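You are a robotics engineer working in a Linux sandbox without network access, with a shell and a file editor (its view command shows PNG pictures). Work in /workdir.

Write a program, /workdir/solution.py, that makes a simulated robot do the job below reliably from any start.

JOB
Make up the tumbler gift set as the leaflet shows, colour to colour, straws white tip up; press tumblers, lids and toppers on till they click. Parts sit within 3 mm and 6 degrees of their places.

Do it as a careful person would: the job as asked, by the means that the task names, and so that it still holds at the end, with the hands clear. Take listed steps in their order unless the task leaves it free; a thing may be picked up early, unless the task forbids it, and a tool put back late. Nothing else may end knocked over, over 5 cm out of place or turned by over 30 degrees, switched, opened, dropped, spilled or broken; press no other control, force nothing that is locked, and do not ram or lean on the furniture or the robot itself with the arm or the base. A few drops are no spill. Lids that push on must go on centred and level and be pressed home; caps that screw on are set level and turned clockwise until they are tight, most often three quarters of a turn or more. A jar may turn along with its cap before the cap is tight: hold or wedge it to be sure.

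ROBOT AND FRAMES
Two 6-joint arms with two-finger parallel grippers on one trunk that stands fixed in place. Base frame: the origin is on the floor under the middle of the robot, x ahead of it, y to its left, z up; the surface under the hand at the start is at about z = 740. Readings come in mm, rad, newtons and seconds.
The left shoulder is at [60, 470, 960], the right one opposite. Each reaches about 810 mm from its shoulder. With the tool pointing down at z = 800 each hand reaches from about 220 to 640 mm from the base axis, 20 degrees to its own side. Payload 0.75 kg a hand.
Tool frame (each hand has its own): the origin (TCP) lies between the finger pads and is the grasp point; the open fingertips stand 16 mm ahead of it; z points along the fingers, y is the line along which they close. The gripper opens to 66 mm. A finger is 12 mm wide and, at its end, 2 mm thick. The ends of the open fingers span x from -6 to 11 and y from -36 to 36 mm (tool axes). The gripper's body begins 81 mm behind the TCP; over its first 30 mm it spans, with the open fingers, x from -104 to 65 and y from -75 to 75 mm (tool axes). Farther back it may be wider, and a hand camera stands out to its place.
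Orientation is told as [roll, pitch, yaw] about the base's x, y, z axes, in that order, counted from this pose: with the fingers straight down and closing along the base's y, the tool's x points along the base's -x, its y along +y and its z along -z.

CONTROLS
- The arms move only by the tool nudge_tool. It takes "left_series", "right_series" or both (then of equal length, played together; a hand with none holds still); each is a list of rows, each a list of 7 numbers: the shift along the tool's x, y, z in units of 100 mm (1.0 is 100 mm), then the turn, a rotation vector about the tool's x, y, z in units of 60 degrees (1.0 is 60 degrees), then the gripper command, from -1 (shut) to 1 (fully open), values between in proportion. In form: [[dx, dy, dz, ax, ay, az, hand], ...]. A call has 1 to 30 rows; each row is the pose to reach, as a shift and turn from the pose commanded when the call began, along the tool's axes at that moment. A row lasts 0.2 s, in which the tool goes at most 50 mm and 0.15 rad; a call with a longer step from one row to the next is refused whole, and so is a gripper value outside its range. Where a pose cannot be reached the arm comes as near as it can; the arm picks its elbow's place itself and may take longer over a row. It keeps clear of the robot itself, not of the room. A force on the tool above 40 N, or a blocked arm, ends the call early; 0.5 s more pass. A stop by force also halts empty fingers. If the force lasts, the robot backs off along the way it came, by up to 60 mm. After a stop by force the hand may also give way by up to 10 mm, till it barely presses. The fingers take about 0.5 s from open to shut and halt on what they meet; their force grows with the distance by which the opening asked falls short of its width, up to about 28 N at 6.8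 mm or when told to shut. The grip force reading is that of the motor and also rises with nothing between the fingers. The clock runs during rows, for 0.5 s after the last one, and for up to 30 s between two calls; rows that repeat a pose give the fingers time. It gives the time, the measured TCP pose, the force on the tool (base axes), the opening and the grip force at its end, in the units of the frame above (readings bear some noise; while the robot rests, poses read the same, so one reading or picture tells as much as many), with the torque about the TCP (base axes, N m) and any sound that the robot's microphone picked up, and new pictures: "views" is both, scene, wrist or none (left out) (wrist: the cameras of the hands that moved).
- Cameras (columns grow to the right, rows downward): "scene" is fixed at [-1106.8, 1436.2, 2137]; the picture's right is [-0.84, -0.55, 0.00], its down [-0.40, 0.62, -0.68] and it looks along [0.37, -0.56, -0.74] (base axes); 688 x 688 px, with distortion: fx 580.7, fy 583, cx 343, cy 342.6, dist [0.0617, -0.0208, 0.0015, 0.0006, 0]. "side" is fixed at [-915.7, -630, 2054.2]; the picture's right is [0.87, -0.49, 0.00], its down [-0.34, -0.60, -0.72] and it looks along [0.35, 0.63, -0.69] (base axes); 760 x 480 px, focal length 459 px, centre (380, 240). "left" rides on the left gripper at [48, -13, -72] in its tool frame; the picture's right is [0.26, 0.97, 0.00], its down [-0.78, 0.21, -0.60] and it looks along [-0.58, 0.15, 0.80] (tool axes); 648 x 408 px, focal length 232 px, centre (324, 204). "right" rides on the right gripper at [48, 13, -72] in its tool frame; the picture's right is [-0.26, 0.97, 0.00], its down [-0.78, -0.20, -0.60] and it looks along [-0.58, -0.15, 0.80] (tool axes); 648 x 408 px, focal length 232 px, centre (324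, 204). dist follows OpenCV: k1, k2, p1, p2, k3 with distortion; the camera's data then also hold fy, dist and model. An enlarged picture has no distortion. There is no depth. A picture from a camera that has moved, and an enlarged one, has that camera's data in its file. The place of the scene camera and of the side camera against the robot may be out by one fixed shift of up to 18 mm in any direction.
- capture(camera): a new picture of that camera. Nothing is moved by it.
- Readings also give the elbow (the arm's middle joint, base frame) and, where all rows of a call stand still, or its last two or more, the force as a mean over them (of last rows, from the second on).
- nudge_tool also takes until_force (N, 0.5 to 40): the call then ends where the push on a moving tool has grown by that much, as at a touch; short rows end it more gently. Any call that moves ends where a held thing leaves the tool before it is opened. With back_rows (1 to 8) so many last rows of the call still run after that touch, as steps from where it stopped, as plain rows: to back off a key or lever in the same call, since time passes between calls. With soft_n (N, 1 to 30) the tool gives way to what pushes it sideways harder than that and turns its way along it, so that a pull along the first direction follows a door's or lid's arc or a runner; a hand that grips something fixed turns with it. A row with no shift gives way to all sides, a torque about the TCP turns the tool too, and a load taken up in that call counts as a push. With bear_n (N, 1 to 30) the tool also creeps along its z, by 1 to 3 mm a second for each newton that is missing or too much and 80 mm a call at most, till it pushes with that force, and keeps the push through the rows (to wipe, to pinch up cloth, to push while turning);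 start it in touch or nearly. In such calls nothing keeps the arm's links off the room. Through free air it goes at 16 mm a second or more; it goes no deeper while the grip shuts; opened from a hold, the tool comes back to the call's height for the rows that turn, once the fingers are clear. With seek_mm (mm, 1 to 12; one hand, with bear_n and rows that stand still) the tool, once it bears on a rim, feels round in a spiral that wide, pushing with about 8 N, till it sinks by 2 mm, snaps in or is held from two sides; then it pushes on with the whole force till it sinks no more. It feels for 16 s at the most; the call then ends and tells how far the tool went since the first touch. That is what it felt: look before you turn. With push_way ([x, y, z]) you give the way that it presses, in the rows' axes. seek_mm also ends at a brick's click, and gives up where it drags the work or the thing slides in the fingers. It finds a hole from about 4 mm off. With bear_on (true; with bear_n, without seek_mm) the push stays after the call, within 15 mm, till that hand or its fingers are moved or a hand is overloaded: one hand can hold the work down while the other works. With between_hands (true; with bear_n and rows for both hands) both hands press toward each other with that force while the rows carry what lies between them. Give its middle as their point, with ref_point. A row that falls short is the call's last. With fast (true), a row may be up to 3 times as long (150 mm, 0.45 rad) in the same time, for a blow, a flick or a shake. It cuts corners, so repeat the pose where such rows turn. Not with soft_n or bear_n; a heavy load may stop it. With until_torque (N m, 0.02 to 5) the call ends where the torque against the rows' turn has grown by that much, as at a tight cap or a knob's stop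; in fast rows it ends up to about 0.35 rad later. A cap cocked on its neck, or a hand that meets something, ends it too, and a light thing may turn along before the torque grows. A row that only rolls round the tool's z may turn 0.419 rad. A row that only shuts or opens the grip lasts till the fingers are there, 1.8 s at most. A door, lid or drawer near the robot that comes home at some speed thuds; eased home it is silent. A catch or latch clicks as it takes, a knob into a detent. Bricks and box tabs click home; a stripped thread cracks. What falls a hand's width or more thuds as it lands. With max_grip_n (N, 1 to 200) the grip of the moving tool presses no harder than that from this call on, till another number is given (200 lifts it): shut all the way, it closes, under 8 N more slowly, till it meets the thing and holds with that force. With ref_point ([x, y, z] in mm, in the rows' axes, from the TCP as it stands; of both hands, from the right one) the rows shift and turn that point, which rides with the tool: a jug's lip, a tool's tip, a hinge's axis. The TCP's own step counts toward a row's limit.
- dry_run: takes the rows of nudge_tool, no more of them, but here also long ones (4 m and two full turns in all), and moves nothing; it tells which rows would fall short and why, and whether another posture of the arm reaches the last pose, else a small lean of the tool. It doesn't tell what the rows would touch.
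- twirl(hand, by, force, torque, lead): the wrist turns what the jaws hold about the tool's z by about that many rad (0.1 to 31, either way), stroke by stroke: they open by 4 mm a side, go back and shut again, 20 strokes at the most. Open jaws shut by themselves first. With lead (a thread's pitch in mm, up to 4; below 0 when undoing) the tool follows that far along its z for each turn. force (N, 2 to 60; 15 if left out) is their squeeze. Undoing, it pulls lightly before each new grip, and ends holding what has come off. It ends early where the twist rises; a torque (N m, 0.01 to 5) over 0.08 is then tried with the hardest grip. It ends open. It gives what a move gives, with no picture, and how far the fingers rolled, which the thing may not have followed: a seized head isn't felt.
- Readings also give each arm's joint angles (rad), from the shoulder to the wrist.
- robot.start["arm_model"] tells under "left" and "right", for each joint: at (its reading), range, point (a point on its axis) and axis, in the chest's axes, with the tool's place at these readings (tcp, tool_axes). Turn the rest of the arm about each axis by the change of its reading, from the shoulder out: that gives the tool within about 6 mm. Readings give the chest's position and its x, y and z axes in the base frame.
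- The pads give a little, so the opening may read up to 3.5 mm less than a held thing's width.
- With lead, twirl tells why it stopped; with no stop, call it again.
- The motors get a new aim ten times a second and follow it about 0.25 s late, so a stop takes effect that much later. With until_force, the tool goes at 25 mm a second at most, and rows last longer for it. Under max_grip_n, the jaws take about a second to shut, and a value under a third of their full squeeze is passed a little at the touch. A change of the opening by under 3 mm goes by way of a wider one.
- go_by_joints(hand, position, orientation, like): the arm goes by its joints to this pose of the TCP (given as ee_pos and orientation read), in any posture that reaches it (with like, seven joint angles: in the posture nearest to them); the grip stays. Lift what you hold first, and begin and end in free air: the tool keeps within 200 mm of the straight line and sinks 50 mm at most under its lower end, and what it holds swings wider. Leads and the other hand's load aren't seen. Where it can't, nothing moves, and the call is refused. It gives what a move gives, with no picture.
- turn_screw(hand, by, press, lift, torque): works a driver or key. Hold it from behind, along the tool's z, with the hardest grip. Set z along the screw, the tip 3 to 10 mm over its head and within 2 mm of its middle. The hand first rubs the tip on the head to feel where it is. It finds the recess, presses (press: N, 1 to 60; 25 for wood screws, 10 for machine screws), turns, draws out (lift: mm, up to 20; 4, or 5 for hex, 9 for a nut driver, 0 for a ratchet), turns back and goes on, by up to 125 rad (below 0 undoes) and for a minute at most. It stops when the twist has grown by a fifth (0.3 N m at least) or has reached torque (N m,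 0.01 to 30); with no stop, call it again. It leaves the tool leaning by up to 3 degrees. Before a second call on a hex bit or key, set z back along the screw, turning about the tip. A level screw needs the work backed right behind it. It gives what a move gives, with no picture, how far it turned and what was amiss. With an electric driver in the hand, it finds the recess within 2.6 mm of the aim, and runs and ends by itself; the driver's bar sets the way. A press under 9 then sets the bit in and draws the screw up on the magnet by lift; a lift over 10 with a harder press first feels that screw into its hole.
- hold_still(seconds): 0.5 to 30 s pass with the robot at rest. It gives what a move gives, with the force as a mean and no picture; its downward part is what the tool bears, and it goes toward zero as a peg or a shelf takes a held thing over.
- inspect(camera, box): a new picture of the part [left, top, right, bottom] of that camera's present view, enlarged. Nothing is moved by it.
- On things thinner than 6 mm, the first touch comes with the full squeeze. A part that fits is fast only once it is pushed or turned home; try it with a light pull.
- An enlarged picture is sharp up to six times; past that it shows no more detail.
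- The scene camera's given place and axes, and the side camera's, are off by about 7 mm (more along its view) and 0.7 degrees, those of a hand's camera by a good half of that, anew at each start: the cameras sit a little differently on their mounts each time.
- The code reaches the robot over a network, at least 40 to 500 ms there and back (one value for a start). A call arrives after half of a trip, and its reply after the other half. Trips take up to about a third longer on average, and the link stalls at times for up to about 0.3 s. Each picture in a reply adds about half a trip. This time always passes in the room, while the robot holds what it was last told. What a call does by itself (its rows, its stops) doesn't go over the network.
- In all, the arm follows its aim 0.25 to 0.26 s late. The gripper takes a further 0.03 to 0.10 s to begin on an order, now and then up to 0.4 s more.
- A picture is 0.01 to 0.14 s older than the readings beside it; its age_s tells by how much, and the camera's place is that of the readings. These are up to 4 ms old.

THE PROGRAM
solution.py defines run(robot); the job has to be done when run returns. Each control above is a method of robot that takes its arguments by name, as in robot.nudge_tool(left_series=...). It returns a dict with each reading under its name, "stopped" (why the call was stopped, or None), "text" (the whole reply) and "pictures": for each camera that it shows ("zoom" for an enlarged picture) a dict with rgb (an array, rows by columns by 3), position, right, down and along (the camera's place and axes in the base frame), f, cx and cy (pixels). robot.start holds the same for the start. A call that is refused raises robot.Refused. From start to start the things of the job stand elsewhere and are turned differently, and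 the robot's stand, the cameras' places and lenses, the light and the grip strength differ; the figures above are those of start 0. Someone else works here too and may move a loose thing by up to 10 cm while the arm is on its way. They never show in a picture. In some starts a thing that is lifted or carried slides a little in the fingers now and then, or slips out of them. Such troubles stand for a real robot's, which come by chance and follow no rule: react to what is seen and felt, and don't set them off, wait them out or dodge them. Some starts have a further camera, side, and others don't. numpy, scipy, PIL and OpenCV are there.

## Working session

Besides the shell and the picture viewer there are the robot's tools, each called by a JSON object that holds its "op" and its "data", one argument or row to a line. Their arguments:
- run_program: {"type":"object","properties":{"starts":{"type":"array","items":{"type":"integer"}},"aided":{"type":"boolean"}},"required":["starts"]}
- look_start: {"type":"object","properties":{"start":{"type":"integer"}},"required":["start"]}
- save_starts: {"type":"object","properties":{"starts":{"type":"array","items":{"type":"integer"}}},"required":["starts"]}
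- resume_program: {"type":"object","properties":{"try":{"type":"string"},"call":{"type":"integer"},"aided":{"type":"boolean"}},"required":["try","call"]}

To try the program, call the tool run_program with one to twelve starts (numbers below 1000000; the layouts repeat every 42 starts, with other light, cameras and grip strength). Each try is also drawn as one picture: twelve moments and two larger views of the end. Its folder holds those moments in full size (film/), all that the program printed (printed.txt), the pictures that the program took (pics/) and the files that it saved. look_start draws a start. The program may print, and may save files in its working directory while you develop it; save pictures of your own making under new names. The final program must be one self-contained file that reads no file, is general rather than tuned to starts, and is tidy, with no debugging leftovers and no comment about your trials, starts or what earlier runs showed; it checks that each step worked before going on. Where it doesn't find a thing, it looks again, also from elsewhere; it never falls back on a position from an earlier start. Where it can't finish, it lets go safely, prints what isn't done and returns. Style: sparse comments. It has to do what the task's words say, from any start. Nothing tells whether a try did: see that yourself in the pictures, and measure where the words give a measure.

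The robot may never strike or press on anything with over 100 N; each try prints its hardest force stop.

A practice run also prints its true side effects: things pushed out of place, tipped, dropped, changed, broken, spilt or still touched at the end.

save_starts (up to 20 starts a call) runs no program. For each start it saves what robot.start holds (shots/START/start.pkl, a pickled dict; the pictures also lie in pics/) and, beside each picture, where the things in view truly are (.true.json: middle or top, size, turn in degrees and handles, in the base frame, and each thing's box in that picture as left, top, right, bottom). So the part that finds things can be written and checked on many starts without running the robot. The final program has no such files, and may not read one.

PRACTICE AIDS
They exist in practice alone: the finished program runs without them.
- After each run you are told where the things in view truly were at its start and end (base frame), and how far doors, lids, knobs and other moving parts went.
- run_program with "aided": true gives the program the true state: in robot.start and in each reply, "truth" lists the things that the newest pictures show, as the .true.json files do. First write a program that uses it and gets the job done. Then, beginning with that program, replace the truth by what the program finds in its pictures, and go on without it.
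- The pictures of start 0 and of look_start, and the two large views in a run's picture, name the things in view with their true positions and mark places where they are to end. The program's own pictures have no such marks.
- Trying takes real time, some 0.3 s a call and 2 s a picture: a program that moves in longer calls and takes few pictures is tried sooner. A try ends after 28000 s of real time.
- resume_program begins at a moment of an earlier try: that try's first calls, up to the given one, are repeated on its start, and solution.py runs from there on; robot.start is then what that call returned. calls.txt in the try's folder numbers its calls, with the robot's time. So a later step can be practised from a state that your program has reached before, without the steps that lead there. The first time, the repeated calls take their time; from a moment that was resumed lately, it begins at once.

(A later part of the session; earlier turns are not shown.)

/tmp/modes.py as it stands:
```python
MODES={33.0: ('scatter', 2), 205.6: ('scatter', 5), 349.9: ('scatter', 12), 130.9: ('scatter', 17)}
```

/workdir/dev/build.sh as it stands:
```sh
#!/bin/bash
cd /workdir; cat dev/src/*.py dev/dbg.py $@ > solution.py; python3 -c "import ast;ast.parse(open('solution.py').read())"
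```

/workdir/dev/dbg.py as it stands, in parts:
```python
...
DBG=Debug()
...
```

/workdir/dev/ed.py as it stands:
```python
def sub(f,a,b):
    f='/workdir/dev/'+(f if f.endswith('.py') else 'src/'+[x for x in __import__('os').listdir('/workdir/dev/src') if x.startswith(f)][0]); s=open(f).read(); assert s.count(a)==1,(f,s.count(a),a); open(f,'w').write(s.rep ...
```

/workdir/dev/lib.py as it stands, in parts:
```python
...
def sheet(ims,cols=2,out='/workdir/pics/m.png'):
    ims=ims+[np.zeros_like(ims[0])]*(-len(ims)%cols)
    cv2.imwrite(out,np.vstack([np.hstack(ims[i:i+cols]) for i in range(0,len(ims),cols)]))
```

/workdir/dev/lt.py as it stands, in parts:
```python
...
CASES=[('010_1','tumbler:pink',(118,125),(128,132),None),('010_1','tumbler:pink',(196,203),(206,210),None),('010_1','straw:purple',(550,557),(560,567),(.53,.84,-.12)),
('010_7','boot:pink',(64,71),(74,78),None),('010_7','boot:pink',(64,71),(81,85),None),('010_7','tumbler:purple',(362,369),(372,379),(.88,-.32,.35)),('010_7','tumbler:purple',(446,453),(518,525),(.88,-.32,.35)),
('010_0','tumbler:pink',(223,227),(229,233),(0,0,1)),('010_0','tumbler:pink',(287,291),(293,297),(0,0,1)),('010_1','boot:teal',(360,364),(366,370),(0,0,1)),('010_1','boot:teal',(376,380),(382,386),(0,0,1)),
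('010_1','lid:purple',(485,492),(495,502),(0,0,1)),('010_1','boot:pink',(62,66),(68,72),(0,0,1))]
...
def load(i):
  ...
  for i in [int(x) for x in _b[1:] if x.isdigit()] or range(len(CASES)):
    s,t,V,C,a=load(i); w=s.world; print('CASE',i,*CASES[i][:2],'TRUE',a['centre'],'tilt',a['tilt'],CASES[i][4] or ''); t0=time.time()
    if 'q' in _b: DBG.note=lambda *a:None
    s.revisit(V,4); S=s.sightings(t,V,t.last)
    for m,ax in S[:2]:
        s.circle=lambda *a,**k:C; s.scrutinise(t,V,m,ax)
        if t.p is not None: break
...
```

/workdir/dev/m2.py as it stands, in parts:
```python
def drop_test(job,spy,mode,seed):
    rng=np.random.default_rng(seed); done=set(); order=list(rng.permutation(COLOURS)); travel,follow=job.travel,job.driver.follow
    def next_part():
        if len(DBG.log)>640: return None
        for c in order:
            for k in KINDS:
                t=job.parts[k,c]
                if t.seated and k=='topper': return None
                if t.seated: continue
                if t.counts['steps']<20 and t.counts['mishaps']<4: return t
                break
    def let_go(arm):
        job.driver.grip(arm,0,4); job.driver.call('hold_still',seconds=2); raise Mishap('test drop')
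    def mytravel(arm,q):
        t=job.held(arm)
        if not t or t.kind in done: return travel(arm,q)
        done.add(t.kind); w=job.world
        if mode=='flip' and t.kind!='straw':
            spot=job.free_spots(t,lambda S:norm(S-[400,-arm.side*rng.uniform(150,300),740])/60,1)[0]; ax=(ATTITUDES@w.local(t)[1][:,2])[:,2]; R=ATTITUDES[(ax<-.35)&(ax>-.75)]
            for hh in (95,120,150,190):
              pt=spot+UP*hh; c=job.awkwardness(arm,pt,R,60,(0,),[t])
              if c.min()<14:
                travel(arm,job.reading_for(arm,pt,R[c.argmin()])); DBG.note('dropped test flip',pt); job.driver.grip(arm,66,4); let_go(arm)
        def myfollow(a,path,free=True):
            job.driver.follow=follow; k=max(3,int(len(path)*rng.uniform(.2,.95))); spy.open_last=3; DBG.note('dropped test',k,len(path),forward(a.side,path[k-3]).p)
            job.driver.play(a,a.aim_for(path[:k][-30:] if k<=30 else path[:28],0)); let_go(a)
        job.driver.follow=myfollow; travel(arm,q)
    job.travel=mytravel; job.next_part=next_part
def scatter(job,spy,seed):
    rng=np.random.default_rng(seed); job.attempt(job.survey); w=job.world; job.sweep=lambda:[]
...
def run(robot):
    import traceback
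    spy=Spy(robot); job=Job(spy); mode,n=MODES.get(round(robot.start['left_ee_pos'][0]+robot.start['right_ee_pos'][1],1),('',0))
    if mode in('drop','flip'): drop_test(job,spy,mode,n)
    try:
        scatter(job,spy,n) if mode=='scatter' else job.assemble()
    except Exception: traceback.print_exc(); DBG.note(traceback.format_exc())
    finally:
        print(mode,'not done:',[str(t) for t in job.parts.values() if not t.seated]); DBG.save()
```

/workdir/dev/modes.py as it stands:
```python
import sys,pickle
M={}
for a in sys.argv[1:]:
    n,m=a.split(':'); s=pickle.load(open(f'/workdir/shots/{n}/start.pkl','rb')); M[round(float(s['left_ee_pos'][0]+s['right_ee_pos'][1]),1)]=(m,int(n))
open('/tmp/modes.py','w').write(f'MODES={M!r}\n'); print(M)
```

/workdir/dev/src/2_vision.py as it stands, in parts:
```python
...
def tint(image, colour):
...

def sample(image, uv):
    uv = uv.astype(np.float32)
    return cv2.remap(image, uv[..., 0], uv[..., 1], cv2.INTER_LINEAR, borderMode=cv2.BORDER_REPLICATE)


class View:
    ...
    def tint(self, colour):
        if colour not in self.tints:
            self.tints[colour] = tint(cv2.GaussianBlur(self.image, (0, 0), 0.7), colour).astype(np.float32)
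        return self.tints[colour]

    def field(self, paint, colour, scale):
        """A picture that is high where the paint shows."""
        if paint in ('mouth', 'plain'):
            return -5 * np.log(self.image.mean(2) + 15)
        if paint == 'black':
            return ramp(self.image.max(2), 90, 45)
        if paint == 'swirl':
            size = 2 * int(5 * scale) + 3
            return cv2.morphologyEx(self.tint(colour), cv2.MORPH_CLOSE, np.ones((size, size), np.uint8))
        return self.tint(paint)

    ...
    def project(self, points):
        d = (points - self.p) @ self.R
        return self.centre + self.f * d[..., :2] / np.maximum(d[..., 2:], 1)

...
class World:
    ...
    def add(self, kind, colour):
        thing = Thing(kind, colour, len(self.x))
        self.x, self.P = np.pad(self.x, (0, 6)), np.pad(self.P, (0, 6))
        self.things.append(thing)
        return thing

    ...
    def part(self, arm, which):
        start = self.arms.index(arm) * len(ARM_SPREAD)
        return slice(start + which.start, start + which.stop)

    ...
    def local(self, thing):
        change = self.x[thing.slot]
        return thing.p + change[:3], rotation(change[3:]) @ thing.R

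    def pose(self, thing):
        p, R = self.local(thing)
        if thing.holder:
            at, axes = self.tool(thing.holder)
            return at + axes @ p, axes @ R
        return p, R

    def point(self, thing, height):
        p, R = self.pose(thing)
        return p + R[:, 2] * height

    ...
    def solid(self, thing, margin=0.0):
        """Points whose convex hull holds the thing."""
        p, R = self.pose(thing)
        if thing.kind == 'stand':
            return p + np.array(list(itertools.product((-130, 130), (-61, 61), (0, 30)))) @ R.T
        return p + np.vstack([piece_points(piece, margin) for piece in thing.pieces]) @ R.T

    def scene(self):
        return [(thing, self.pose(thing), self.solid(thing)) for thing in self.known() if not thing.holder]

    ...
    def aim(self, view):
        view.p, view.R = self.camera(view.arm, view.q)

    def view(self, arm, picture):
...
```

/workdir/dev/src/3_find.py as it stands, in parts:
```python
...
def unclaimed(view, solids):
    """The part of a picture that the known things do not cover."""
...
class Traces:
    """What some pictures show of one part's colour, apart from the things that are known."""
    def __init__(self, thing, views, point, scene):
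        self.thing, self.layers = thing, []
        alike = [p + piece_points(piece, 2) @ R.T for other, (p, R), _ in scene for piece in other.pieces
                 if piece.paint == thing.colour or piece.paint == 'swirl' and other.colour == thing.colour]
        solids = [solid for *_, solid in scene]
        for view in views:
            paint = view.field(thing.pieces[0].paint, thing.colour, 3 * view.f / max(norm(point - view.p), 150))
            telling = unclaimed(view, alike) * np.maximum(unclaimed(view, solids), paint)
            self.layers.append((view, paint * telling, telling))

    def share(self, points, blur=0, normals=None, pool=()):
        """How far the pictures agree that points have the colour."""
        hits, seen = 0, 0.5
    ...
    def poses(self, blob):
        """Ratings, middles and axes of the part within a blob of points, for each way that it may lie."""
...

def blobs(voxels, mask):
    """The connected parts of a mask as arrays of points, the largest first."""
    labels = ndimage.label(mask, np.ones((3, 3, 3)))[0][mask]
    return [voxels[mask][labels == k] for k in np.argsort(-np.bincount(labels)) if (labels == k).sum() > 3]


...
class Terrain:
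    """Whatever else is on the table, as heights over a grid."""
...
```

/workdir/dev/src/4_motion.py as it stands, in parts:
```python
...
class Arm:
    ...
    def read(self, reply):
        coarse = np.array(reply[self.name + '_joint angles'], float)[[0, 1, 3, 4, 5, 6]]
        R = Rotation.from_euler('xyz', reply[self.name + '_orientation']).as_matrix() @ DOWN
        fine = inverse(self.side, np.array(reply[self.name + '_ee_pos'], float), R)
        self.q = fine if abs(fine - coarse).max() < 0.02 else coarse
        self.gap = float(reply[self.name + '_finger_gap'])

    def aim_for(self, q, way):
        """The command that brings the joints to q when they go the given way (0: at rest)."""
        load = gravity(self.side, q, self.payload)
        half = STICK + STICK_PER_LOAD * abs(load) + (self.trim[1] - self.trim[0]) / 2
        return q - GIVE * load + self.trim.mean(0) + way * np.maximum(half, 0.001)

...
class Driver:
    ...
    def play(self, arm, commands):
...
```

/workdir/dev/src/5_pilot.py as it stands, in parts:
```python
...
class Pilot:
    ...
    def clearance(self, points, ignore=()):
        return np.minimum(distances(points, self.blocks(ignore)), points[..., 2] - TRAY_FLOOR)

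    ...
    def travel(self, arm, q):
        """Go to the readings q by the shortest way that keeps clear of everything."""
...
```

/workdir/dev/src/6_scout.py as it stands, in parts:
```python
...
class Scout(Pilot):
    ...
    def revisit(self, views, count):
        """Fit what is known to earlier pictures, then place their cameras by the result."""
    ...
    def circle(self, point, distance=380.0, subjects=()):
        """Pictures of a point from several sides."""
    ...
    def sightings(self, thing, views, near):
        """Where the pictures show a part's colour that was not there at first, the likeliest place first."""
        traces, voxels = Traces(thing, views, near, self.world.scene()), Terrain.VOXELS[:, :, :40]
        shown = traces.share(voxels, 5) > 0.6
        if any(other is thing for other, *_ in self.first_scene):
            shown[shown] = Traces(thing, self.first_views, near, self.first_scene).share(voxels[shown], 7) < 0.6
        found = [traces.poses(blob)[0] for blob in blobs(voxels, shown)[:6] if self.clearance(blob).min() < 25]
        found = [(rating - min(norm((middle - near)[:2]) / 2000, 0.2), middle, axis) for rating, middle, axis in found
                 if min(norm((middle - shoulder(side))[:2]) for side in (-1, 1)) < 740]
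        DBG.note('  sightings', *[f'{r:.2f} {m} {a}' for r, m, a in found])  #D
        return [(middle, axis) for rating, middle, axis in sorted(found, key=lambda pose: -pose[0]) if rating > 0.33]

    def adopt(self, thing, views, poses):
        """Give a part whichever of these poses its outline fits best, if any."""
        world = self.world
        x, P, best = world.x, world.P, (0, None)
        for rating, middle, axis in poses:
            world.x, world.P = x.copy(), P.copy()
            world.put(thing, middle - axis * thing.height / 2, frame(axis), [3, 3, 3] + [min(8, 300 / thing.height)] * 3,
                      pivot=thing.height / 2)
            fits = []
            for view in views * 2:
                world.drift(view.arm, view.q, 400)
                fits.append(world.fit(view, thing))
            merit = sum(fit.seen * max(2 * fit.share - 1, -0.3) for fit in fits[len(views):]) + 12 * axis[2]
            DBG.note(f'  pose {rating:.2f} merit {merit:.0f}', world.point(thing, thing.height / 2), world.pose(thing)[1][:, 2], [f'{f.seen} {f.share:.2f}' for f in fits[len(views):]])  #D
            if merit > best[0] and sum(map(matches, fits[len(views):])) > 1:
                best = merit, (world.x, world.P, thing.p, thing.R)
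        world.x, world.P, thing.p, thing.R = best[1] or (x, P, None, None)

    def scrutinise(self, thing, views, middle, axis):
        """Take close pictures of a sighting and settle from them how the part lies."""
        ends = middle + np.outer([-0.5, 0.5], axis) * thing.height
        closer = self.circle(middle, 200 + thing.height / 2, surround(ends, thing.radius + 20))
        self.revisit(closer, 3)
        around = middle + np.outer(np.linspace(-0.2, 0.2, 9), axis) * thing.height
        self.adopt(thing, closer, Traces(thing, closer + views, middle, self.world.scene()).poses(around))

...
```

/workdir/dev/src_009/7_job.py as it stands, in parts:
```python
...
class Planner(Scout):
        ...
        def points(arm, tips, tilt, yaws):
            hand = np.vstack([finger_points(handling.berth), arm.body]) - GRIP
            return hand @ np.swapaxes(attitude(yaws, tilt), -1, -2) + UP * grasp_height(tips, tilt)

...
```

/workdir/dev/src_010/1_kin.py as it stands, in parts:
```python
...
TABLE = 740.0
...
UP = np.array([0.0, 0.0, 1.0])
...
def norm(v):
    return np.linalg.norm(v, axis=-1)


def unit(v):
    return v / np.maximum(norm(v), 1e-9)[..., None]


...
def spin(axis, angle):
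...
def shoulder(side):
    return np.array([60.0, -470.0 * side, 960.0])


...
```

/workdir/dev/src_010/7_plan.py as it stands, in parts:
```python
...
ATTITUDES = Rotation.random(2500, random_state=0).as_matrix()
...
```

View /workdir/pics/m.png

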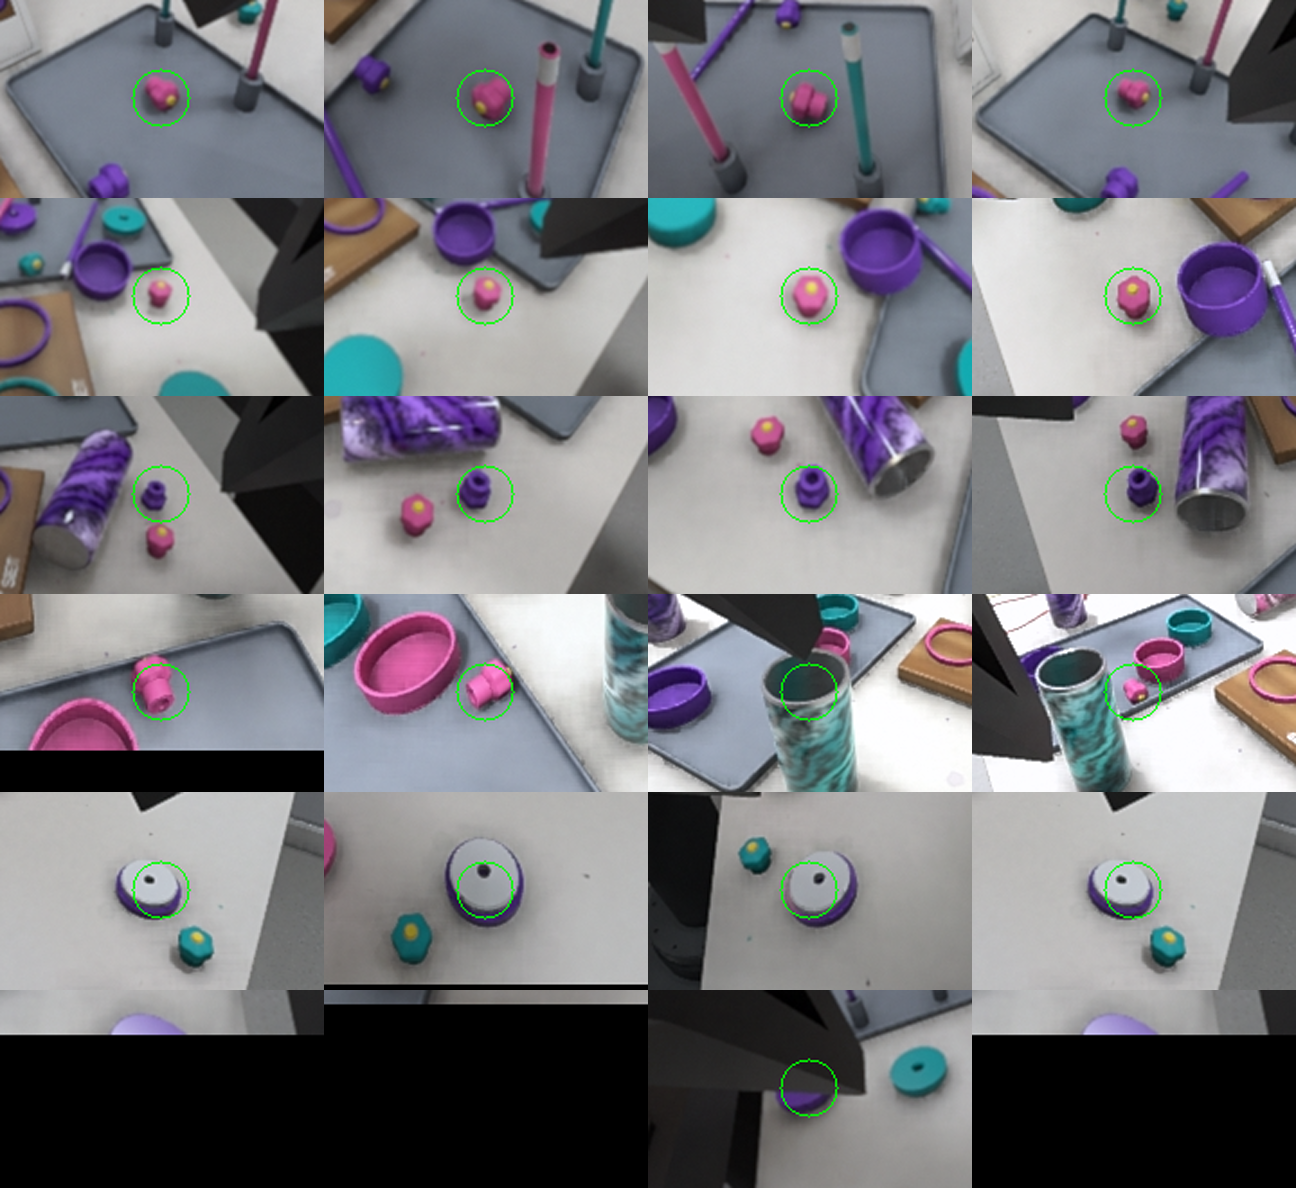

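```bash
cd /workdir; cat > /tmp/e.py <<'EOF'
exec(open('/workdir/dev/ed.py').read())
sub('2','''            size = 2 * int(5 * scale) + 3
            return cv2.morphologyEx(self.tint(colour), cv2.MORPH_CLOSE, np.ones((size, size), np.uint8))
''','''            return closed(self.tint(colour), 10 * scale)
''')
f='1' if 'def sample(' in open('/workdir/dev/src/1_kin.py').read() else '2'
sub(f,'def sample(','''def closed(mask, gap):
    size = 2 * int(gap / 2) + 3
    return cv2.morphologyEx(mask, cv2.MORPH_CLOSE, np.ones((size, size), np.uint8))


def sample(''')
sub('3','''            paint = view.field(thing.pieces[0].paint, thing.colour, 3 * view.f / max(norm(point - view.p), 150))
            telling = unclaimed(view, alike) * np.maximum(unclaimed(view, solids), paint)
''','''            telling = unclaimed(view, alike)
            gap = {'tumbler': 30, 'lid': 48}.get(thing.kind, 0) * view.f / max(norm(point - view.p), 150)
            paint = closed(view.tint(thing.colour) * telling, gap)
            telling *= np.maximum(unclaimed(view, solids), paint)
''')
sub('3','''def blobs(voxels, mask):
    """The connected parts of a mask as arrays of points, the largest first."""
    labels = ndimage.label(mask, np.ones((3, 3, 3)))[0][mask]
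    return [voxels[mask][labels == k] for k in np.argsort(-np.bincount(labels)) if (labels == k).sum() > 3]
''','''def blobs(voxels, field):
    """The connected parts of a field as arrays of their strongest points, the strongest first."""
    labels = ndimage.label(field, np.ones((3, 3, 3)))[0][field > 0]
    voxels, field = voxels[field > 0], field[field > 0]
    parts = [(field[labels == k], voxels[labels == k]) for k in np.flatnonzero(np.bincount(labels) > 3)]
    return [points[values > values.max() - 0.12] for values, points in sorted(parts, key=lambda part: -part[0].max())]
''')
sub('6','''        traces, voxels = Traces(thing, views, near, self.world.scene()), Terrain.VOXELS[:, :, :40]
        shown = traces.share(voxels, 5) > 0.6
        if any(other is thing for other, *_ in self.first_scene):
            shown[shown] = Traces(thing, self.first_views, near, self.first_scene).share(voxels[shown], 7) < 0.6
        found = [traces.poses(blob)[0] for blob in blobs(voxels, shown)[:6] if self.clearance(blob).min() < 25]
        found = [(rating - min(norm((middle - near)[:2]) / 2000, 0.2), middle, axis) for rating, middle, axis in found
                 if min(norm((middle - shoulder(side))[:2]) for side in (-1, 1)) < 740]
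''','''        traces, voxels = Traces(thing, views, near, self.world.scene()), Terrain.VOXELS[:, :, :40] - [48, 0, 0]
        share = traces.share(voxels, 5)
        shown = (share > 0.6) & (np.minimum(*(norm((voxels - shoulder(side))[..., :2]) for side in (-1, 1))) < 740)
        if any(other is thing for other, *_ in self.first_scene):
            shown[shown] = Traces(thing, self.first_views, near, self.first_scene).share(voxels[shown], 7) < 0.6
        resting = [blob for blob in blobs(voxels, share * shown) if self.clearance(blob).min() < 10 + thing.radius]
        found = [(rating - min(norm((middle - near)[:2]) / 2000, 0.2), middle, axis)
                 for blob in resting[:4] for rating, middle, axis in traces.poses(blob)[:1]]
''')
EOF
python3 /tmp/e.py; python3 - <<'EOF'
s=open('/workdir/dev/lt.py').read()
s=s.replace("    for m,ax in S[:2]:\n","    if S: print('   S',[(m-a['centre']).round().tolist() for m,ax in S[:2]],end='')\n    for m,ax in S[:2] if C else ():\n").replace("a['tilt'],CASES[i][4] or '')","a['tilt'],CASES[i][4] or '',end='')")
open('/workdir/dev/lt.py','w').write(s)
EOF
export OMP_NUM_THREADS=1 OPENBLAS_NUM_THREADS=1; python3 dev/lt.py q $(seq 0 24) > /tmp/o1 2>&1 & python3 dev/lt.py q $(seq 25 51) > /tmp/o2 2>&1; wait; cat /tmp/o1 /tmp/o2 | sed -e 's/  */ /g' -e 's/\.0\([],]\)/\1/g' -e 's/CASE//' -e 's/TRUE \[[^]]*\]//' | cut -c1-170
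```

```text
 0 010_1 tumbler:pink  tilt 90 S [[-3, -6, -0], [-13, -46, -9]] -> [-0.5 -2.9 -0.7] [0.1 1. 0. ] tilt 90 t 14
 1 010_1 tumbler:pink  tilt 90 S [[-1, -4, -4], [-8, -27, -12]] -> [-2.1 -2.9 -0.6] [0.1 1. 0. ] tilt 90 t 10
 2 010_1 straw:purple  tilt 97 (0.53, 0.84, -0.12) S [[-5, -5, 0], [37, 97, 93]] -> [-4.2 -3.7 0.4] [ 0.5 0.8 -0.1] tilt 98 t 10
 3 010_7 boot:pink  tilt 52 S [[-2, -3, -2], [367, 282, 34]] -> [-1.3 -2.3 -0. ] [-0.7 -0.3 0.6] tilt 52 t 11
 4 010_7 boot:pink  tilt 52 S [[-2, -3, -2], [367, 282, 34]] -> NOT FOUND
 5 010_7 tumbler:purple  tilt 70 (0.88, -0.32, 0.35) S [[0, -4, -1], [11, -20, -14]] -> [-0.8 -3.5 -0.2] [ 0.9 -0.3 0.4] tilt 69 t 14
 6 010_7 tumbler:purple  tilt 70 (0.88, -0.32, 0.35) S [[-3, -2, -2]] -> [-0.9 -3.6 -0.1] [ 0.9 -0.3 0.4] tilt 69 t 13
 7 010_0 tumbler:pink  tilt 0 (0, 0, 1) S [[-7, -1, 7]] -> [-6.2 0.9 0.3] [-0. -0. 1.] tilt 0 t 12
 8 010_0 tumbler:pink  tilt 0 (0, 0, 1) S [[-10, 0, 10]] -> [-6.8 0.8 -0.1] [-0. -0. 1.] tilt 0 t 11
 9 010_1 boot:teal  tilt 0 (0, 0, 1) S [[-1, -2, -2]] -> [-1.2 -3.7 -0. ] [ 0. -0. 1.] tilt 0 t 9
 10 010_1 boot:teal  tilt 0 (0, 0, 1) S [[-2, -4, 0]] -> [-1.2 -3.8 0.1] [ 0. -0. 1.] tilt 0 t 6
 11 010_1 lid:purple  tilt 0 (0, 0, 1) S [[-3, -3, 9], [295, 344, 124]] -> [-3. -3.3 0.1] [0. 0. 1.] tilt 0 t 7
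 12 010_1 boot:pink  tilt 0 (0, 0, 1) S [[0, -3, 1]] -> [ 0.1 -2.8 0.1] [ 0. -0. 1.] tilt 0 t 6
 13 011_2 boot:purple  tilt 0 -> NOT FOUND
 14 011_2 tumbler:purple  tilt 90 S [[10, -5, -5], [244, 199, 41]] -> [ 9. -3.1 -2.5] [-0. 1. -0.] tilt 90 t 11
 15 011_2 lid:purple  tilt 0 S [[0, -3, -1], [381, 634, 127]] -> NOT FOUND
 16 011_2 straw:purple  tilt 85 S [[-3, -23, -4]] -> [ 2.9 -3.2 -0.2] [0.3 0.9 0.1] tilt 85 t 9
 17 011_2 topper:purple  tilt 98 S [[2, -4, -1], [-1, -1, 6]] -> [ 2.4 -5.2 0. ] [-0. -1. -0.2] tilt 99 t 15
 18 011_2 lid:pink  tilt 0 S [[1, -2, -0], [202, 402, -3]] -> [-0.2 -2.6 1. ] [-0. -0. 1.] tilt 0 t 6
 19 011_2 boot:pink  tilt 61 S [[8, -1, 0], [10, -17, -5]] -> [ 7. -3.2 -1.2] [ 0.4 -0.8 0.5] tilt 62 t 8
 20 011_2 topper:pink  tilt 75 S [[1, -5, 1]] -> NOT FOUND
 21 011_2 straw:pink  tilt 98 S [[-0, -4, -0], [61, 70, -6]] -> [-0.1 -4.4 0.5] [-0.6 -0.8 -0.1] tilt 98 t 8
 22 011_2 tumbler:pink  tilt 83 S [[9, -3, -8]] -> [ 9.6 -1.9 -3.2] [0.3 0.9 0.1] tilt 84 t 11
 23 011_2 topper:teal  tilt 75 S [[-4, 1, 7]] -> [-1.3 -5. -1.1] [-0. -1. 0.] tilt 88 t 10
 24 011_2 tumbler:teal  tilt 90 S [[4, 1, 2], [6, -6, -12]] -> [ 6.4 -2.7 -0.7] [-0.3 -1. 0. ] tilt 90 t 18
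 25 011_5 tumbler:teal  tilt 74 S [[-0, -2, -2], [-2, -12, 18]] -> [ 1.7 -1.9 -1.3] [1. 0. 0.3] tilt 73 t 14
 26 011_5 topper:teal  tilt 60 S [[1, -3, -2], [-34, 41, 56]] -> [-0.8 -1.9 -0.7] [-0.4 0.7 0.5] tilt 59 t 11
 27 011_5 lid:teal  tilt 0 S [[0, -1, 6], [353, 195, 52]] -> [-0.9 -1.6 -0.8] [ 0. -0. 1.] tilt 0 t 6
 28 011_5 boot:teal  tilt 180 S [[1, -3, -0], [18, 56, 77]] -> [ 1. -1.5 -2.2] [-0. -0. 1.] tilt 0 t 7
 29 011_5 boot:purple  tilt 20 S [[-0, -3, 0]] -> [ 0. -1.5 -1.2] [0. 0.3 0.9] tilt 20 t 10
 30 011_5 tumbler:purple  tilt 90 S [[1, 1, -1], [2, -23, -1]] -> [ 1.2 -3. -0.3] [ 0. -1. -0.] tilt 90 t 10
 31 011_5 topper:pink  tilt 0 S [[-0, -2, 1], [140, -169, 14]] -> NOT FOUND
 32 011_5 lid:pink  tilt 0 S [[-1, -0, -1], [5, 14, -8]] -> [-2.2 -2.4 -0.7] [ 0. -0. 1.] tilt 0 t 7
 33 011_12 tumbler:teal  tilt 95 S [[2, 0, -2], [0, -38, 46]] -> [ 1.6 0.3 -0.7] [-0.3 -1. -0.1] tilt 95 t 11
 34 011_12 lid:teal  tilt 0 S [[7, 3, 7], [2, -5, 19]] -> [ 8. 1.2 -2.3] [ 0. -0. 1.] tilt 0 t 7
 35 011_12 boot:teal  tilt 180 S [[6, 2, -2]] -> [ 5.5 1.7 -1.9] [-0. -0. 1.] tilt 0 t 7
 36 011_12 lid:purple  tilt 180 S [[10, 1, -9], [10, 1, 0]] -> NOT FOUND
 37 011_12 tumbler:purple  tilt 90 S [[12, 4, -3], [3, 31, 39]] -> [ 7. 1.6 -1.9] [-0.6 -0.8 -0. ] tilt 90 t 16
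 38 011_12 topper:purple  tilt 180 S [[7, 1, -2]] -> NOT FOUND
 39 011_12 boot:purple  tilt 0 S [[6, 2, -1], [-3, -10, 30]] -> [ 5.2 1.8 -0.4] [-0. -0. 1.] tilt 0 t 9
 40 011_12 tumbler:pink  tilt 51 -> NOT FOUND
 41 011_12 boot:pink  tilt 0 S [[3, 2, 1], [65, -786, 163]] -> [2.9 2.8 1.7] [-0. -0. 1.] tilt 0 t 5
 42 011_17 tumbler:pink  tilt 90 S [[10, -6, -1]] -> [ 2.7 -9.1 -1.6] [ 1. 0. -0.] tilt 90 t 11
 43 011_17 boot:pink  tilt 0 S [[3, -6, -1]] -> [ 1.4 -5.4 -0.4] [0. 0. 1.] tilt 0 t 6
 44 011_17 topper:pink  tilt 98 S [[3, -5, 1]] -> NOT FOUND
 45 011_17 lid:pink  tilt 6 S [[-8, -6, -1], [148, 265, 26]] -> [-8.4 -5.4 0.6] [ 0. -0.1 1. ] tilt 6 t 7
 46 011_17 lid:purple  tilt 0 S [[-7, -5, 1], [-24, -9, 28]] -> [-7.1 -4.8 0.2] [0. 0. 1.] tilt 0 t 8
 47 011_17 tumbler:purple  tilt 0 S [[1, -5, 18], [-28, -5, 41]] -> [ 3.8 -5.7 -0.2] [ 0. -0. 1.] tilt 0 t 11
 48 011_17 boot:purple  tilt 0 S [[1, -4, -0], [13, -17, -5]] -> [ 1.8 -4.6 -0.2] [ 0. -0. 1.] tilt 0 t 5
 49 011_17 lid:teal  tilt 0 S [[-5, -6, 9], [230, 34, 47]] -> [-5. -6.6 -0.5] [ 0. -0. 1.] tilt 0 t 8
 50 011_17 topper:teal  tilt 0 S [[-4, -4, 1]] -> [-3.8 -4.4 1.6] [-0. 0. 1.] tilt 0 t 12
 51 011_17 tumbler:teal  tilt 0 S [[-4, -4, 10], [-27, 6, 22]] -> [-0.2 -5.2 -0.8] [-0. -0. 1.] tilt 0 t 14
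```

```bash
cd /workdir; cat > /tmp/a.py <<'EOF'
import sys; sys.argv=['z']
exec(open('/workdir/dev/lt.py').read())
ims=[]; notes=[]
DBG.note=lambda *a:notes.append(a)
for i in (0,14,22,24,30,37,42,33,25):
    s,t,V,C,a=load(i); w=s.world; s.revisit(V,4); S=s.sightings(t,V,t.last); s.circle=lambda *a,**k:C; notes.clear(); s.scrutinise(t,V,*S[0]); ax=w.pose(t)[1][:,2]
    print(i,[(n[0].split()[-1],round(float(n[2]@ax))) for n in notes])
    for v in (max(C,key=lambda v:unit(v.p-w.point(t,65))@ax),min(C,key=lambda v:unit(v.p-w.point(t,65))@ax)):
        w.aim(v); im=np.clip(v.image,0,255).astype(np.uint8); u=v.project(w.point(t,130)); cv2.circle(im,tuple(int(x) for x in u),6,(0,255,0),-1); im=cv2.resize(im[::-1,::-1,::-1],(243,153),interpolation=cv2.INTER_AREA); cv2.putText(im,str(i),(5,15),0,.5,(0,255,255),1); ims.append(im)
sheet(ims,6)
EOF
cat > /tmp/b.py <<'EOF'
import sys; sys.argv=['z']
exec(open('/workdir/dev/lt.py').read())
DBG.note=lambda *a:None
for i in (3,9,10,12,19,28,29,35,39,41,43,48):
    s,t,V,C,a=load(i); w=s.world; s.revisit(V,4); S=s.sightings(t,V,t.last); s.circle=lambda *a,**k:C; s.scrutinise(t,V,*S[0]); p,R=w.pose(t); out=[]
    for v in C:
        w.aim(v); c=unit(v.p-w.point(t,13))@R[:,2]; z=26*(c>0); ang=np.arange(24)*np.pi/12
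        P=p+(spin(2,ang)[:,None,:,0]*np.arange(0,28.6,1.5)[:,None]+z*UP)@R.T; L=np.log(v.read(cv2.GaussianBlur(v.image.mean(2),(0,0),1),P)+1e-3); ok=(L>0).all(1)
        d=abs(L[:,2:]-L[:,:-2])[ok]; out.append(f'c{c:.1f} n{ok.sum()} {np.median(d.max(1)):.3f} {np.median(d[:,:-3].max(1)):.3f} {np.median(np.ptp(L[ok][:,:-2],axis=1)):.2f}' if ok.any() else '-')
    print(i,a['tilt'],' | '.join(out))
EOF
export OMP_NUM_THREADS=1 OPENBLAS_NUM_THREADS=1; python3 /tmp/b.py > /tmp/o2 2>&1 & sleep 3; python3 /tmp/a.py; wait; cat /tmp/o2
```

```text
0 [('48', -1), ('357', 1), ('-134', -1), ('-130', 1)]
14 [('153', -1), ('317', 1), ('313', 1)]
22 [('89', -1), ('285', 1), ('-68', -1), ('298', 1)]
24 [('271', 1), ('-147', -1), ('-167', 1), ('-156', -1)]
30 [('185', 1), ('40', -1), ('182', 1)]
37 [('406', 1), ('59', -1), ('399', 1), ('72', -1)]
42 [('34', -1), ('247', 1), ('40', -1), ('257', 1)]
33 [('54', -1), ('254', 1), ('56', -1), ('276', 1)]
25 [('199', 1), ('57', -1), ('-92', 1), ('-169', -1)]
3 52 c0.4 n24 0.179 0.105 0.35 | c0.8 n24 0.374 0.192 0.43 | c1.0 n24 0.044 0.044 0.14
9 0 c0.8 n24 0.797 0.605 0.82 | c0.8 n24 0.940 0.815 0.92 | c0.8 n24 0.475 0.448 0.91
10 0 c0.8 n24 0.740 0.278 0.55 | c0.8 n24 0.696 0.428 0.80 | c0.8 n24 0.831 0.444 1.04
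12 0 c0.9 n24 0.679 0.248 0.85 | c0.9 n24 0.672 0.435 0.75 | c0.8 n24 0.780 0.482 1.00
19 61 c0.1 n24 0.142 0.131 0.19 | c0.1 n24 0.097 0.095 0.17 | c0.5 n24 0.267 0.120 0.49
28 180 c0.8 n24 0.191 0.009 0.02 | c0.8 n24 0.075 0.008 0.02 | c0.8 n24 0.125 0.009 0.02 | c0.8 n24 0.195 0.009 0.02
29 20 c0.9 n24 0.707 0.303 0.92 | c0.9 n24 0.693 0.363 0.62 | c0.7 n24 0.523 0.313 0.54 | c0.6 n24 0.637 0.143 0.75
35 180 c0.8 n24 0.159 0.011 0.02 | c0.8 n24 0.083 0.016 0.04 | c0.8 n24 0.101 0.013 0.03
39 0 c0.8 n24 0.554 0.260 0.62 | c0.8 n24 0.625 0.310 0.75 | c0.8 n24 0.684 0.339 0.87 | c0.7 n24 0.677 0.260 0.70
41 0 c0.8 n24 0.722 0.308 0.63 | c0.8 n24 0.664 0.476 0.83 | c0.8 n24 0.787 0.464 1.07
43 0 c0.8 n24 0.680 0.302 0.58 | c0.8 n24 0.633 0.437 0.74 | c0.9 n24 0.789 0.457 0.93
48 0 c0.8 n24 0.682 0.277 0.60 | c0.9 n24 0.699 0.354 0.60 | c0.9 n24 0.898 0.456 1.02
```

View /workdir/pics/m.png

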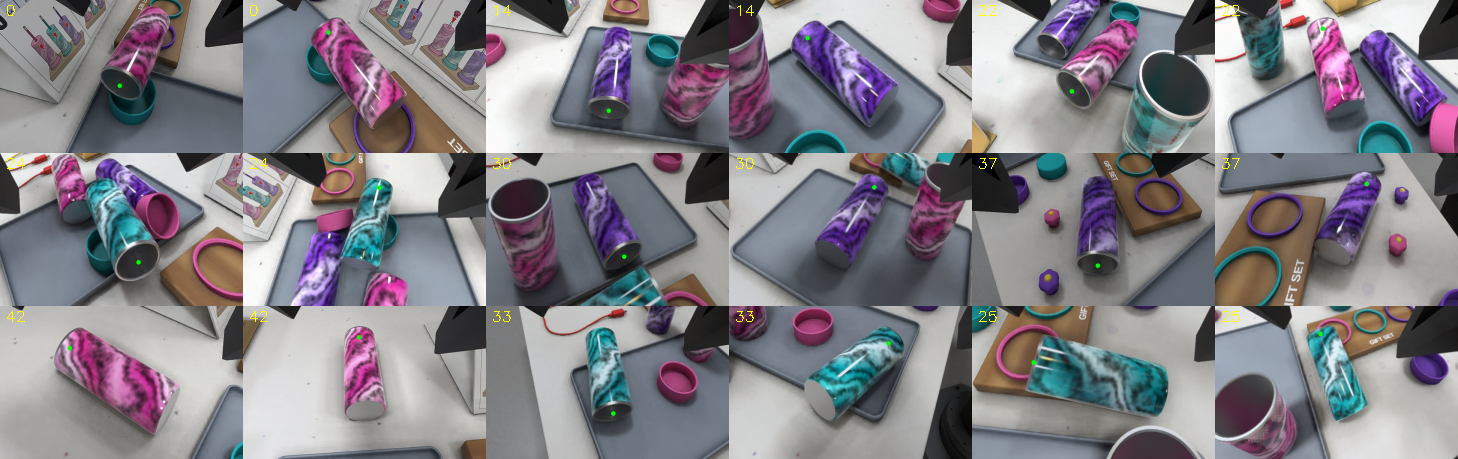

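```bash
cd /workdir; cat > /tmp/e.py <<'EOF'
exec(open('/workdir/dev/ed.py').read())
sub('3','def blobs(','''def openness(view, p, R):
    """How far a picture bears out which end of a boot is open: the closed end is evenly shaded."""
    facing = unit(view.p - p - 13 * R[:, 2]) @ R[:, 2]
    spokes = spin(2, np.arange(24) * np.pi / 12)[:, None, :, 0] * np.arange(0, 26, 1.5)[:, None]
    shades = view.read(cv2.GaussianBlur(view.image.mean(2), (0, 0), 1), p + (spokes + 26 * (facing > 0) * UP) @ R.T)
    return facing * np.clip(np.median(np.ptp(np.log(shades + 1), axis=1)) / 0.04 - 2, -1, 1) * shades.all(1).mean()


def blobs(''')
sub('6',''' for fit in fits[len(views):]) + 12 * axis[2]
''',''' for fit in fits[len(views):]) + 12 * axis[2]
            if thing.kind == 'boot':
                merit += 30 * sum(openness(view, *world.pose(thing)) for view in views)
''')
sub('lt.py',"    if 'q' in _b:","    if 'w' in _b: C=V\n    if 'q' in _b:")
EOF
python3 /tmp/e.py; export OMP_NUM_THREADS=1 OPENBLAS_NUM_THREADS=1; python3 dev/lt.py q 3 19 28 35 29 41 > /tmp/o1 2>&1 & python3 dev/lt.py w 36 38 20 44 31 > /tmp/o2 2>&1; wait; cat /tmp/o1 /tmp/o2 | sed -e 's/  */ /g' -e 's/\.0\([],]\)/\1/g' -e 's/CASE//' -e 's/TRUE \[[^]]*\]//' | cut -c1-150
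```

```text
 3 010_7 boot:pink  tilt 52 S [[-2, -3, -2], [367, 282, 34]] -> [-1.3 -2.3 -0. ] [-0.7 -0.3 0.6] tilt 52 t 12
 19 011_2 boot:pink  tilt 61 S [[8, -1, 0], [10, -17, -5]] -> [ 7. -3.2 -1.2] [ 0.4 -0.8 0.5] tilt 62 t 9
 28 011_5 boot:teal  tilt 180 S [[1, -3, -0], [18, 56, 77]] -> [ 1. -1.5 -1.6] [ 0. 0. -1.] tilt 180 t 8
 35 011_12 boot:teal  tilt 180 S [[6, 2, -2]] -> [ 5.5 1.7 -1.5] [ 0. 0. -1.] tilt 180 t 6
 29 011_5 boot:purple  tilt 20 S [[-0, -3, 0]] -> [ 0. -1.5 -1.2] [0. 0.3 0.9] tilt 20 t 11
 41 011_12 boot:pink  tilt 0 S [[3, 2, 1], [65, -786, 163]] -> [2.9 2.8 1.7] [-0. -0. 1.] tilt 0 t 6
 36 011_12 lid:purple  tilt 180 [0] sightings 0.49 [ 332.5 -426.2 740.2] [0. 0. 1.] 0.29 [ 446.6 -216.2 934. ] [-0.4 -0. -0.9] 0.18 [ 473.4 -181.3 910
 S [[10, 1, -9], [10, 1, 0]][0] pose 0.53 merit 27 [ 332.5 -425.8 747.9] [-0. 0. -1.] ['15 0.93', '20 0.95', '18 0.72']
[0] pose 0.53 merit 27 [ 332.4 -425.7 739.7] [-0. -0. 1.] ['23 0.65', '28 0.64', '26 0.50']
[0] pose 0.53 merit 27 [ 332.3 -425.8 748.5] [ 0. 0. -1.] ['15 1.00', '20 0.95', '18 0.67']
 -> [ 9.5 1.2 -1.1] [-0. 0. -1.] tilt 180 t 6
 38 011_12 topper:purple  tilt 180 [0] sightings 0.88 [327. 88. 750.1] [ 0. 0. -1.] 0.12 [ 357.5 -335.2 775.1] [-0.8 -0.6 -0.2] 0.05 [640.7 632.2 846.
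 S [[7, 1, -2]][0] pose 0.94 merit 71 [327.2 87.7 748.7] [-0. -0. -1.] ['26 0.92', '26 0.88', '24 0.88', '25 0.96']
[0] pose 0.94 merit 29 [327.3 89. 751.4] [0. 0.2 1. ] ['24 0.75', '18 0.67', '38 0.39', '21 0.67']
[0] pose 0.85 merit 20 [327.2 86.4 750.7] [-0.3 -0.9 0. ] ['26 0.62', '24 0.67', '36 0.31', '19 0.95']
[0] pose 0.84 merit 28 [327.9 89.3 749. ] [ 0.6 0.8 -0.3] ['20 0.95', '23 0.52', '25 0.64', '25 0.64']
[0] pose 0.94 merit 69 [327.2 87.7 749.2] [ 0. -0. -1.] ['25 0.92', '26 0.88', '24 0.88', '24 0.96']
[0] pose 0.94 merit 31 [327.6 88.9 751.7] [0.1 0.2 1. ] ['24 0.75', '20 0.75', '38 0.39', '21 0.62']
[0] pose 0.84 merit 45 [328.8 89.1 750.5] [0.5 0.8 0.1] ['24 0.92', '21 0.52', '24 0.75', '24 0.75']
 -> [ 7.2 0.7 -3.3] [-0. -0. -1.] tilt 179 t 11
 20 011_2 topper:pink  tilt 75 [0] sightings 0.84 [ 430.2 -226.9 756.3] [-0.9 0.2 0.3] 0.02 [648.7 55. 770.9] [ 0. 0. -1.] 0.21 [608.4 5.1 781.6] [-1.
 S [[1, -5, 1]][0] pose 0.89 merit 82 [ 429.5 -226.4 755.8] [-1. 0.1 0.3] ['22 0.86', '35 0.94', '22 0.95', '20 0.80']
[0] pose 0.85 merit -8 [ 431.1 -224.5 753.8] [-0. 0.4 -0.9] ['25 0.48', '25 0.72', '26 0.50', '24 0.38']
[0] pose 0.85 merit 3 [ 432.6 -227. 755.3] [ 0.9 -0.4 -0.3] ['26 0.58', '25 0.48', '23 0.61', '26 0.46']
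[0] pose 0.85 merit 8 [ 431.9 -226.6 755.5] [-0. -0.3 1. ] ['20 0.60', '36 0.22', '18 0.67', '19 0.42']
[0] pose 0.83 merit -7 [ 431.6 -227.1 754.6] [-0. -0.5 -0.8] ['26 0.65', '25 0.24', '24 0.46', '27 0.56']
[0] pose 0.89 merit 76 [ 429.6 -226.5 755.5] [-1. 0.1 0.3] ['21 0.81', '35 0.94', '22 0.95', '20 0.80']
[0] pose 0.85 merit 13 [ 433.1 -226.3 755.4] [ 0.9 -0.3 0. ] ['25 0.56', '22 0.55', '20 0.60', '24 0.58']
[0] pose 0.85 merit 19 [ 431.1 -227.4 756.7] [ 0.3 -0. 0.9] ['20 0.70', '37 0.27', '22 0.64', '20 0.60']
[0] pose 0.83 merit -3 [ 432.4 -226.4 754. ] [ 0.5 -0.8 0.1] ['25 0.56', '39 0.31', '20 0.65', '26 0.50']
 -> [ 0.5 -4.4 0.8] [-1. 0.1 0.3] tilt 75 t 12
 44 011_17 topper:pink  tilt 98 [0] sightings 0.83 [403.6 277.5 757.1] [ 0.1 -1. -0.1] 0.22 [ 501.3 -203.5 752.8] [-1. -0.1 0.1] 0.01 [ 723.4 -161.2 7
 S [[3, -5, 1]][0] pose 0.90 merit 63 [403.2 277. 755.8] [ 0. -1. -0.1] ['23 1.00', '22 1.00', '0 0.00', '18 1.00']
[0] pose 0.88 merit -5 [402.7 280.1 756.3] [0. 1. 0.1] ['37 0.35', '38 0.47', '0 0.00', '22 0.68']
[0] pose 0.88 merit 18 [403.7 278.5 754.9] [ 0.2 0.4 -0.9] ['24 0.71', '25 0.68', '0 0.00', '23 0.74']
[0] pose 0.84 merit 10 [403.7 277.7 758.3] [ 0.2 -0.5 0.8] ['36 0.50', '35 0.26', '0 0.00', '22 0.73']
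[0] pose 0.82 merit 5 [402.2 277.7 761. ] [-0.9 0.4 -0.1] ['22 0.45', '36 0.28', '0 0.00', '17 1.00']
[0] pose 0.88 merit -5 [403. 280.2 755.5] [0. 1. 0.1] ['37 0.32', '38 0.47', '0 0.00', '22 0.68']
[0] pose 0.88 merit 10 [403.7 278.2 754.5] [ 0.2 0.3 -0.9] ['24 0.62', '24 0.67', '0 0.00', '24 0.67']
[0] pose 0.84 merit 1 [403.7 280.6 756.1] [-0. -0.1 1. ] ['38 0.32', '38 0.37', '0 0.00', '16 0.81']
[0] pose 0.82 merit 5 [402.1 277.9 759.5] [-0.9 0.4 -0.2] ['22 0.55', '36 0.28', '0 0.00', '16 0.94']
 -> [ 2.2 -6. -0.2] [ 0. -1. -0.1] tilt 96 t 10
 31 011_5 topper:pink  tilt 0 [0] sightings 0.81 [329.9 81.5 752.6] [0. 0. 1.] 0.35 [470.2 -85.5 765.9] [-0.7 -0.7 0.1] 0.12 [732. 127. 751.3] [ 0.9 -
 S [[-0, -2, 1], [140, -169, 14]][0] pose 0.86 merit 116 [330. 81.7 752.2] [-0. 0. 1.] ['22 0.95', '24 0.83', '38 0.92', '38 0.97']
[0] pose 0.81 merit 22 [330.2 81.8 750.6] [ 0. -0.2 -1. ] ['26 0.73', '26 0.62', '25 0.64', '25 0.68']
[0] pose 0.86 merit 119 [329.9 81.7 752.4] [-0. 0. 1.] ['21 0.95', '23 0.87', '38 0.95', '39 0.97']
[0] pose 0.81 merit 25 [330.2 81.6 750.7] [-0. -0.2 -1. ] ['28 0.71', '25 0.68', '25 0.64', '25 0.68']
 -> [-0.1 -2.3 0.4] [-0. 0. 1.] tilt 0 t 10
```

```bash
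cd /workdir; cat > /tmp/e.py <<'EOF'
exec(open('/workdir/dev/ed.py').read())
sub('6',''' + 12 * axis[2]
''','''
            merit += 12 * axis[2] - 10 * max(TABLE - 5 - world.solid(thing)[:, 2].min(), 0)
''')
sub('m2.py','''        if not t or t.kind in done: return travel(arm,q)
        done.add(t.kind); w=job.world
        if mode=='flip' and t.kind!='straw':''','''        if not t or (t if mode=='mixed' else t.kind) in done: return travel(arm,q)
        done.add(t); done.add(t.kind); w=job.world
        if mode=='mixed' and (len(DBG.log)>1000 or rng.random()>dict(boot=.2,tumbler=.3,lid=.25,straw=.4,topper=.4)[t.kind]): return travel(arm,q)
        if mode=='flip' and t.kind!='straw' or mode=='mixed' and t.kind in('boot','lid') and rng.random()<.4:''')
sub('m2.py','''ax=(ATTITUDES@w.local(t)[1][:,2])[:,2]; R=ATTITUDES[(ax<-.35)&(ax>-.75)]
            for hh in (95,120,150,190):
              pt=spot+UP*hh;''','''ax=(ATTITUDES@w.local(t)[1][:,2])[:,2]
            for lo,hh in itertools.product((-.8,-.55,-.3),(70,95,120,150)):
              R=ATTITUDES[ax<lo]; pt=spot+UP*hh;''')
sub('m2.py',"job.travel=mytravel; job.next_part=next_part","job.travel=mytravel\n    if mode!='mixed': job.next_part=next_part")
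sub('m2.py',"if mode in('drop','flip')","if mode in('drop','flip','mixed')")
sub('m2.py',"job.driver.play(a,a.aim_for(path[:k][-30:] if k<=30 else path[:28],0))","spy.open_last=0; k>25 and job.driver.play(a,a.aim_for(path[:k-20],0)); spy.open_last=3; job.driver.play(a,a.aim_for(path[k-20 if k>25 else 0:k],0))")
EOF
python3 /tmp/e.py; export OMP_NUM_THREADS=1 OPENBLAS_NUM_THREADS=1; (for n in 3 6 8 13; do python3 dev/fake.py $n 2>&1 | grep -e MISHAP -e END -e LIMIT| cut -c1-150; done) > /tmp/o1 & (for n in 3 6; do FALL=1 python3 dev/fake.py $n 2>&1 | grep -e MISHAP -e END -e LIMIT | cut -c1-150; done) > /tmp/o2; wait; cat /tmp/o1 /tmp/o2; python3 dev/modes.py 3:mixed 6:mixed 8:mixed 13:mixed; dev/build.sh /tmp/modes.py dev/m2.py
```

```text
END 3 428 726 45 []
END 6 425 713 35 []
[190] MISHAP purple topper: the purple topper is out of reach
[193] MISHAP purple topper: the purple topper is out of reach
[195] MISHAP purple topper: the purple topper is out of reach
[197] MISHAP purple topper: the purple topper is out of reach
[199] MISHAP purple topper: the purple topper is out of reach
[201] MISHAP purple topper: the purple topper is out of reach
[203] MISHAP purple topper: the purple topper is out of reach
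END 8 413 685 56 ['purple topper']
END 13 467 795 75 []
[240] MISHAP teal straw: the teal straw is out of reach
[243] MISHAP teal straw: the teal straw is out of reach
[245] MISHAP teal straw: the teal straw is out of reach
[247] MISHAP teal straw: the teal straw is out of reach
[249] MISHAP teal straw: the teal straw is out of reach
[251] MISHAP teal straw: the teal straw is out of reach
[253] MISHAP teal straw: the teal straw is out of reach
[295] MISHAP purple topper: the purple topper is out of reach
[298] MISHAP purple topper: the purple topper is out of reach
[300] MISHAP purple topper: the purple topper is out of reach
[302] MISHAP purple topper: the purple topper is out of reach
[304] MISHAP purple topper: the purple topper is out of reach
[306] MISHAP purple topper: the purple topper is out of reach
[308] MISHAP purple topper: the purple topper is out of reach
END 3 496 901 151 ['teal straw', 'teal topper', 'purple topper']
END 6 548 985 152 []
{179.5: ('mixed', 3), 23.6: ('mixed', 6), 208.1: ('mixed', 8), 139.4: ('mixed', 13)}
```

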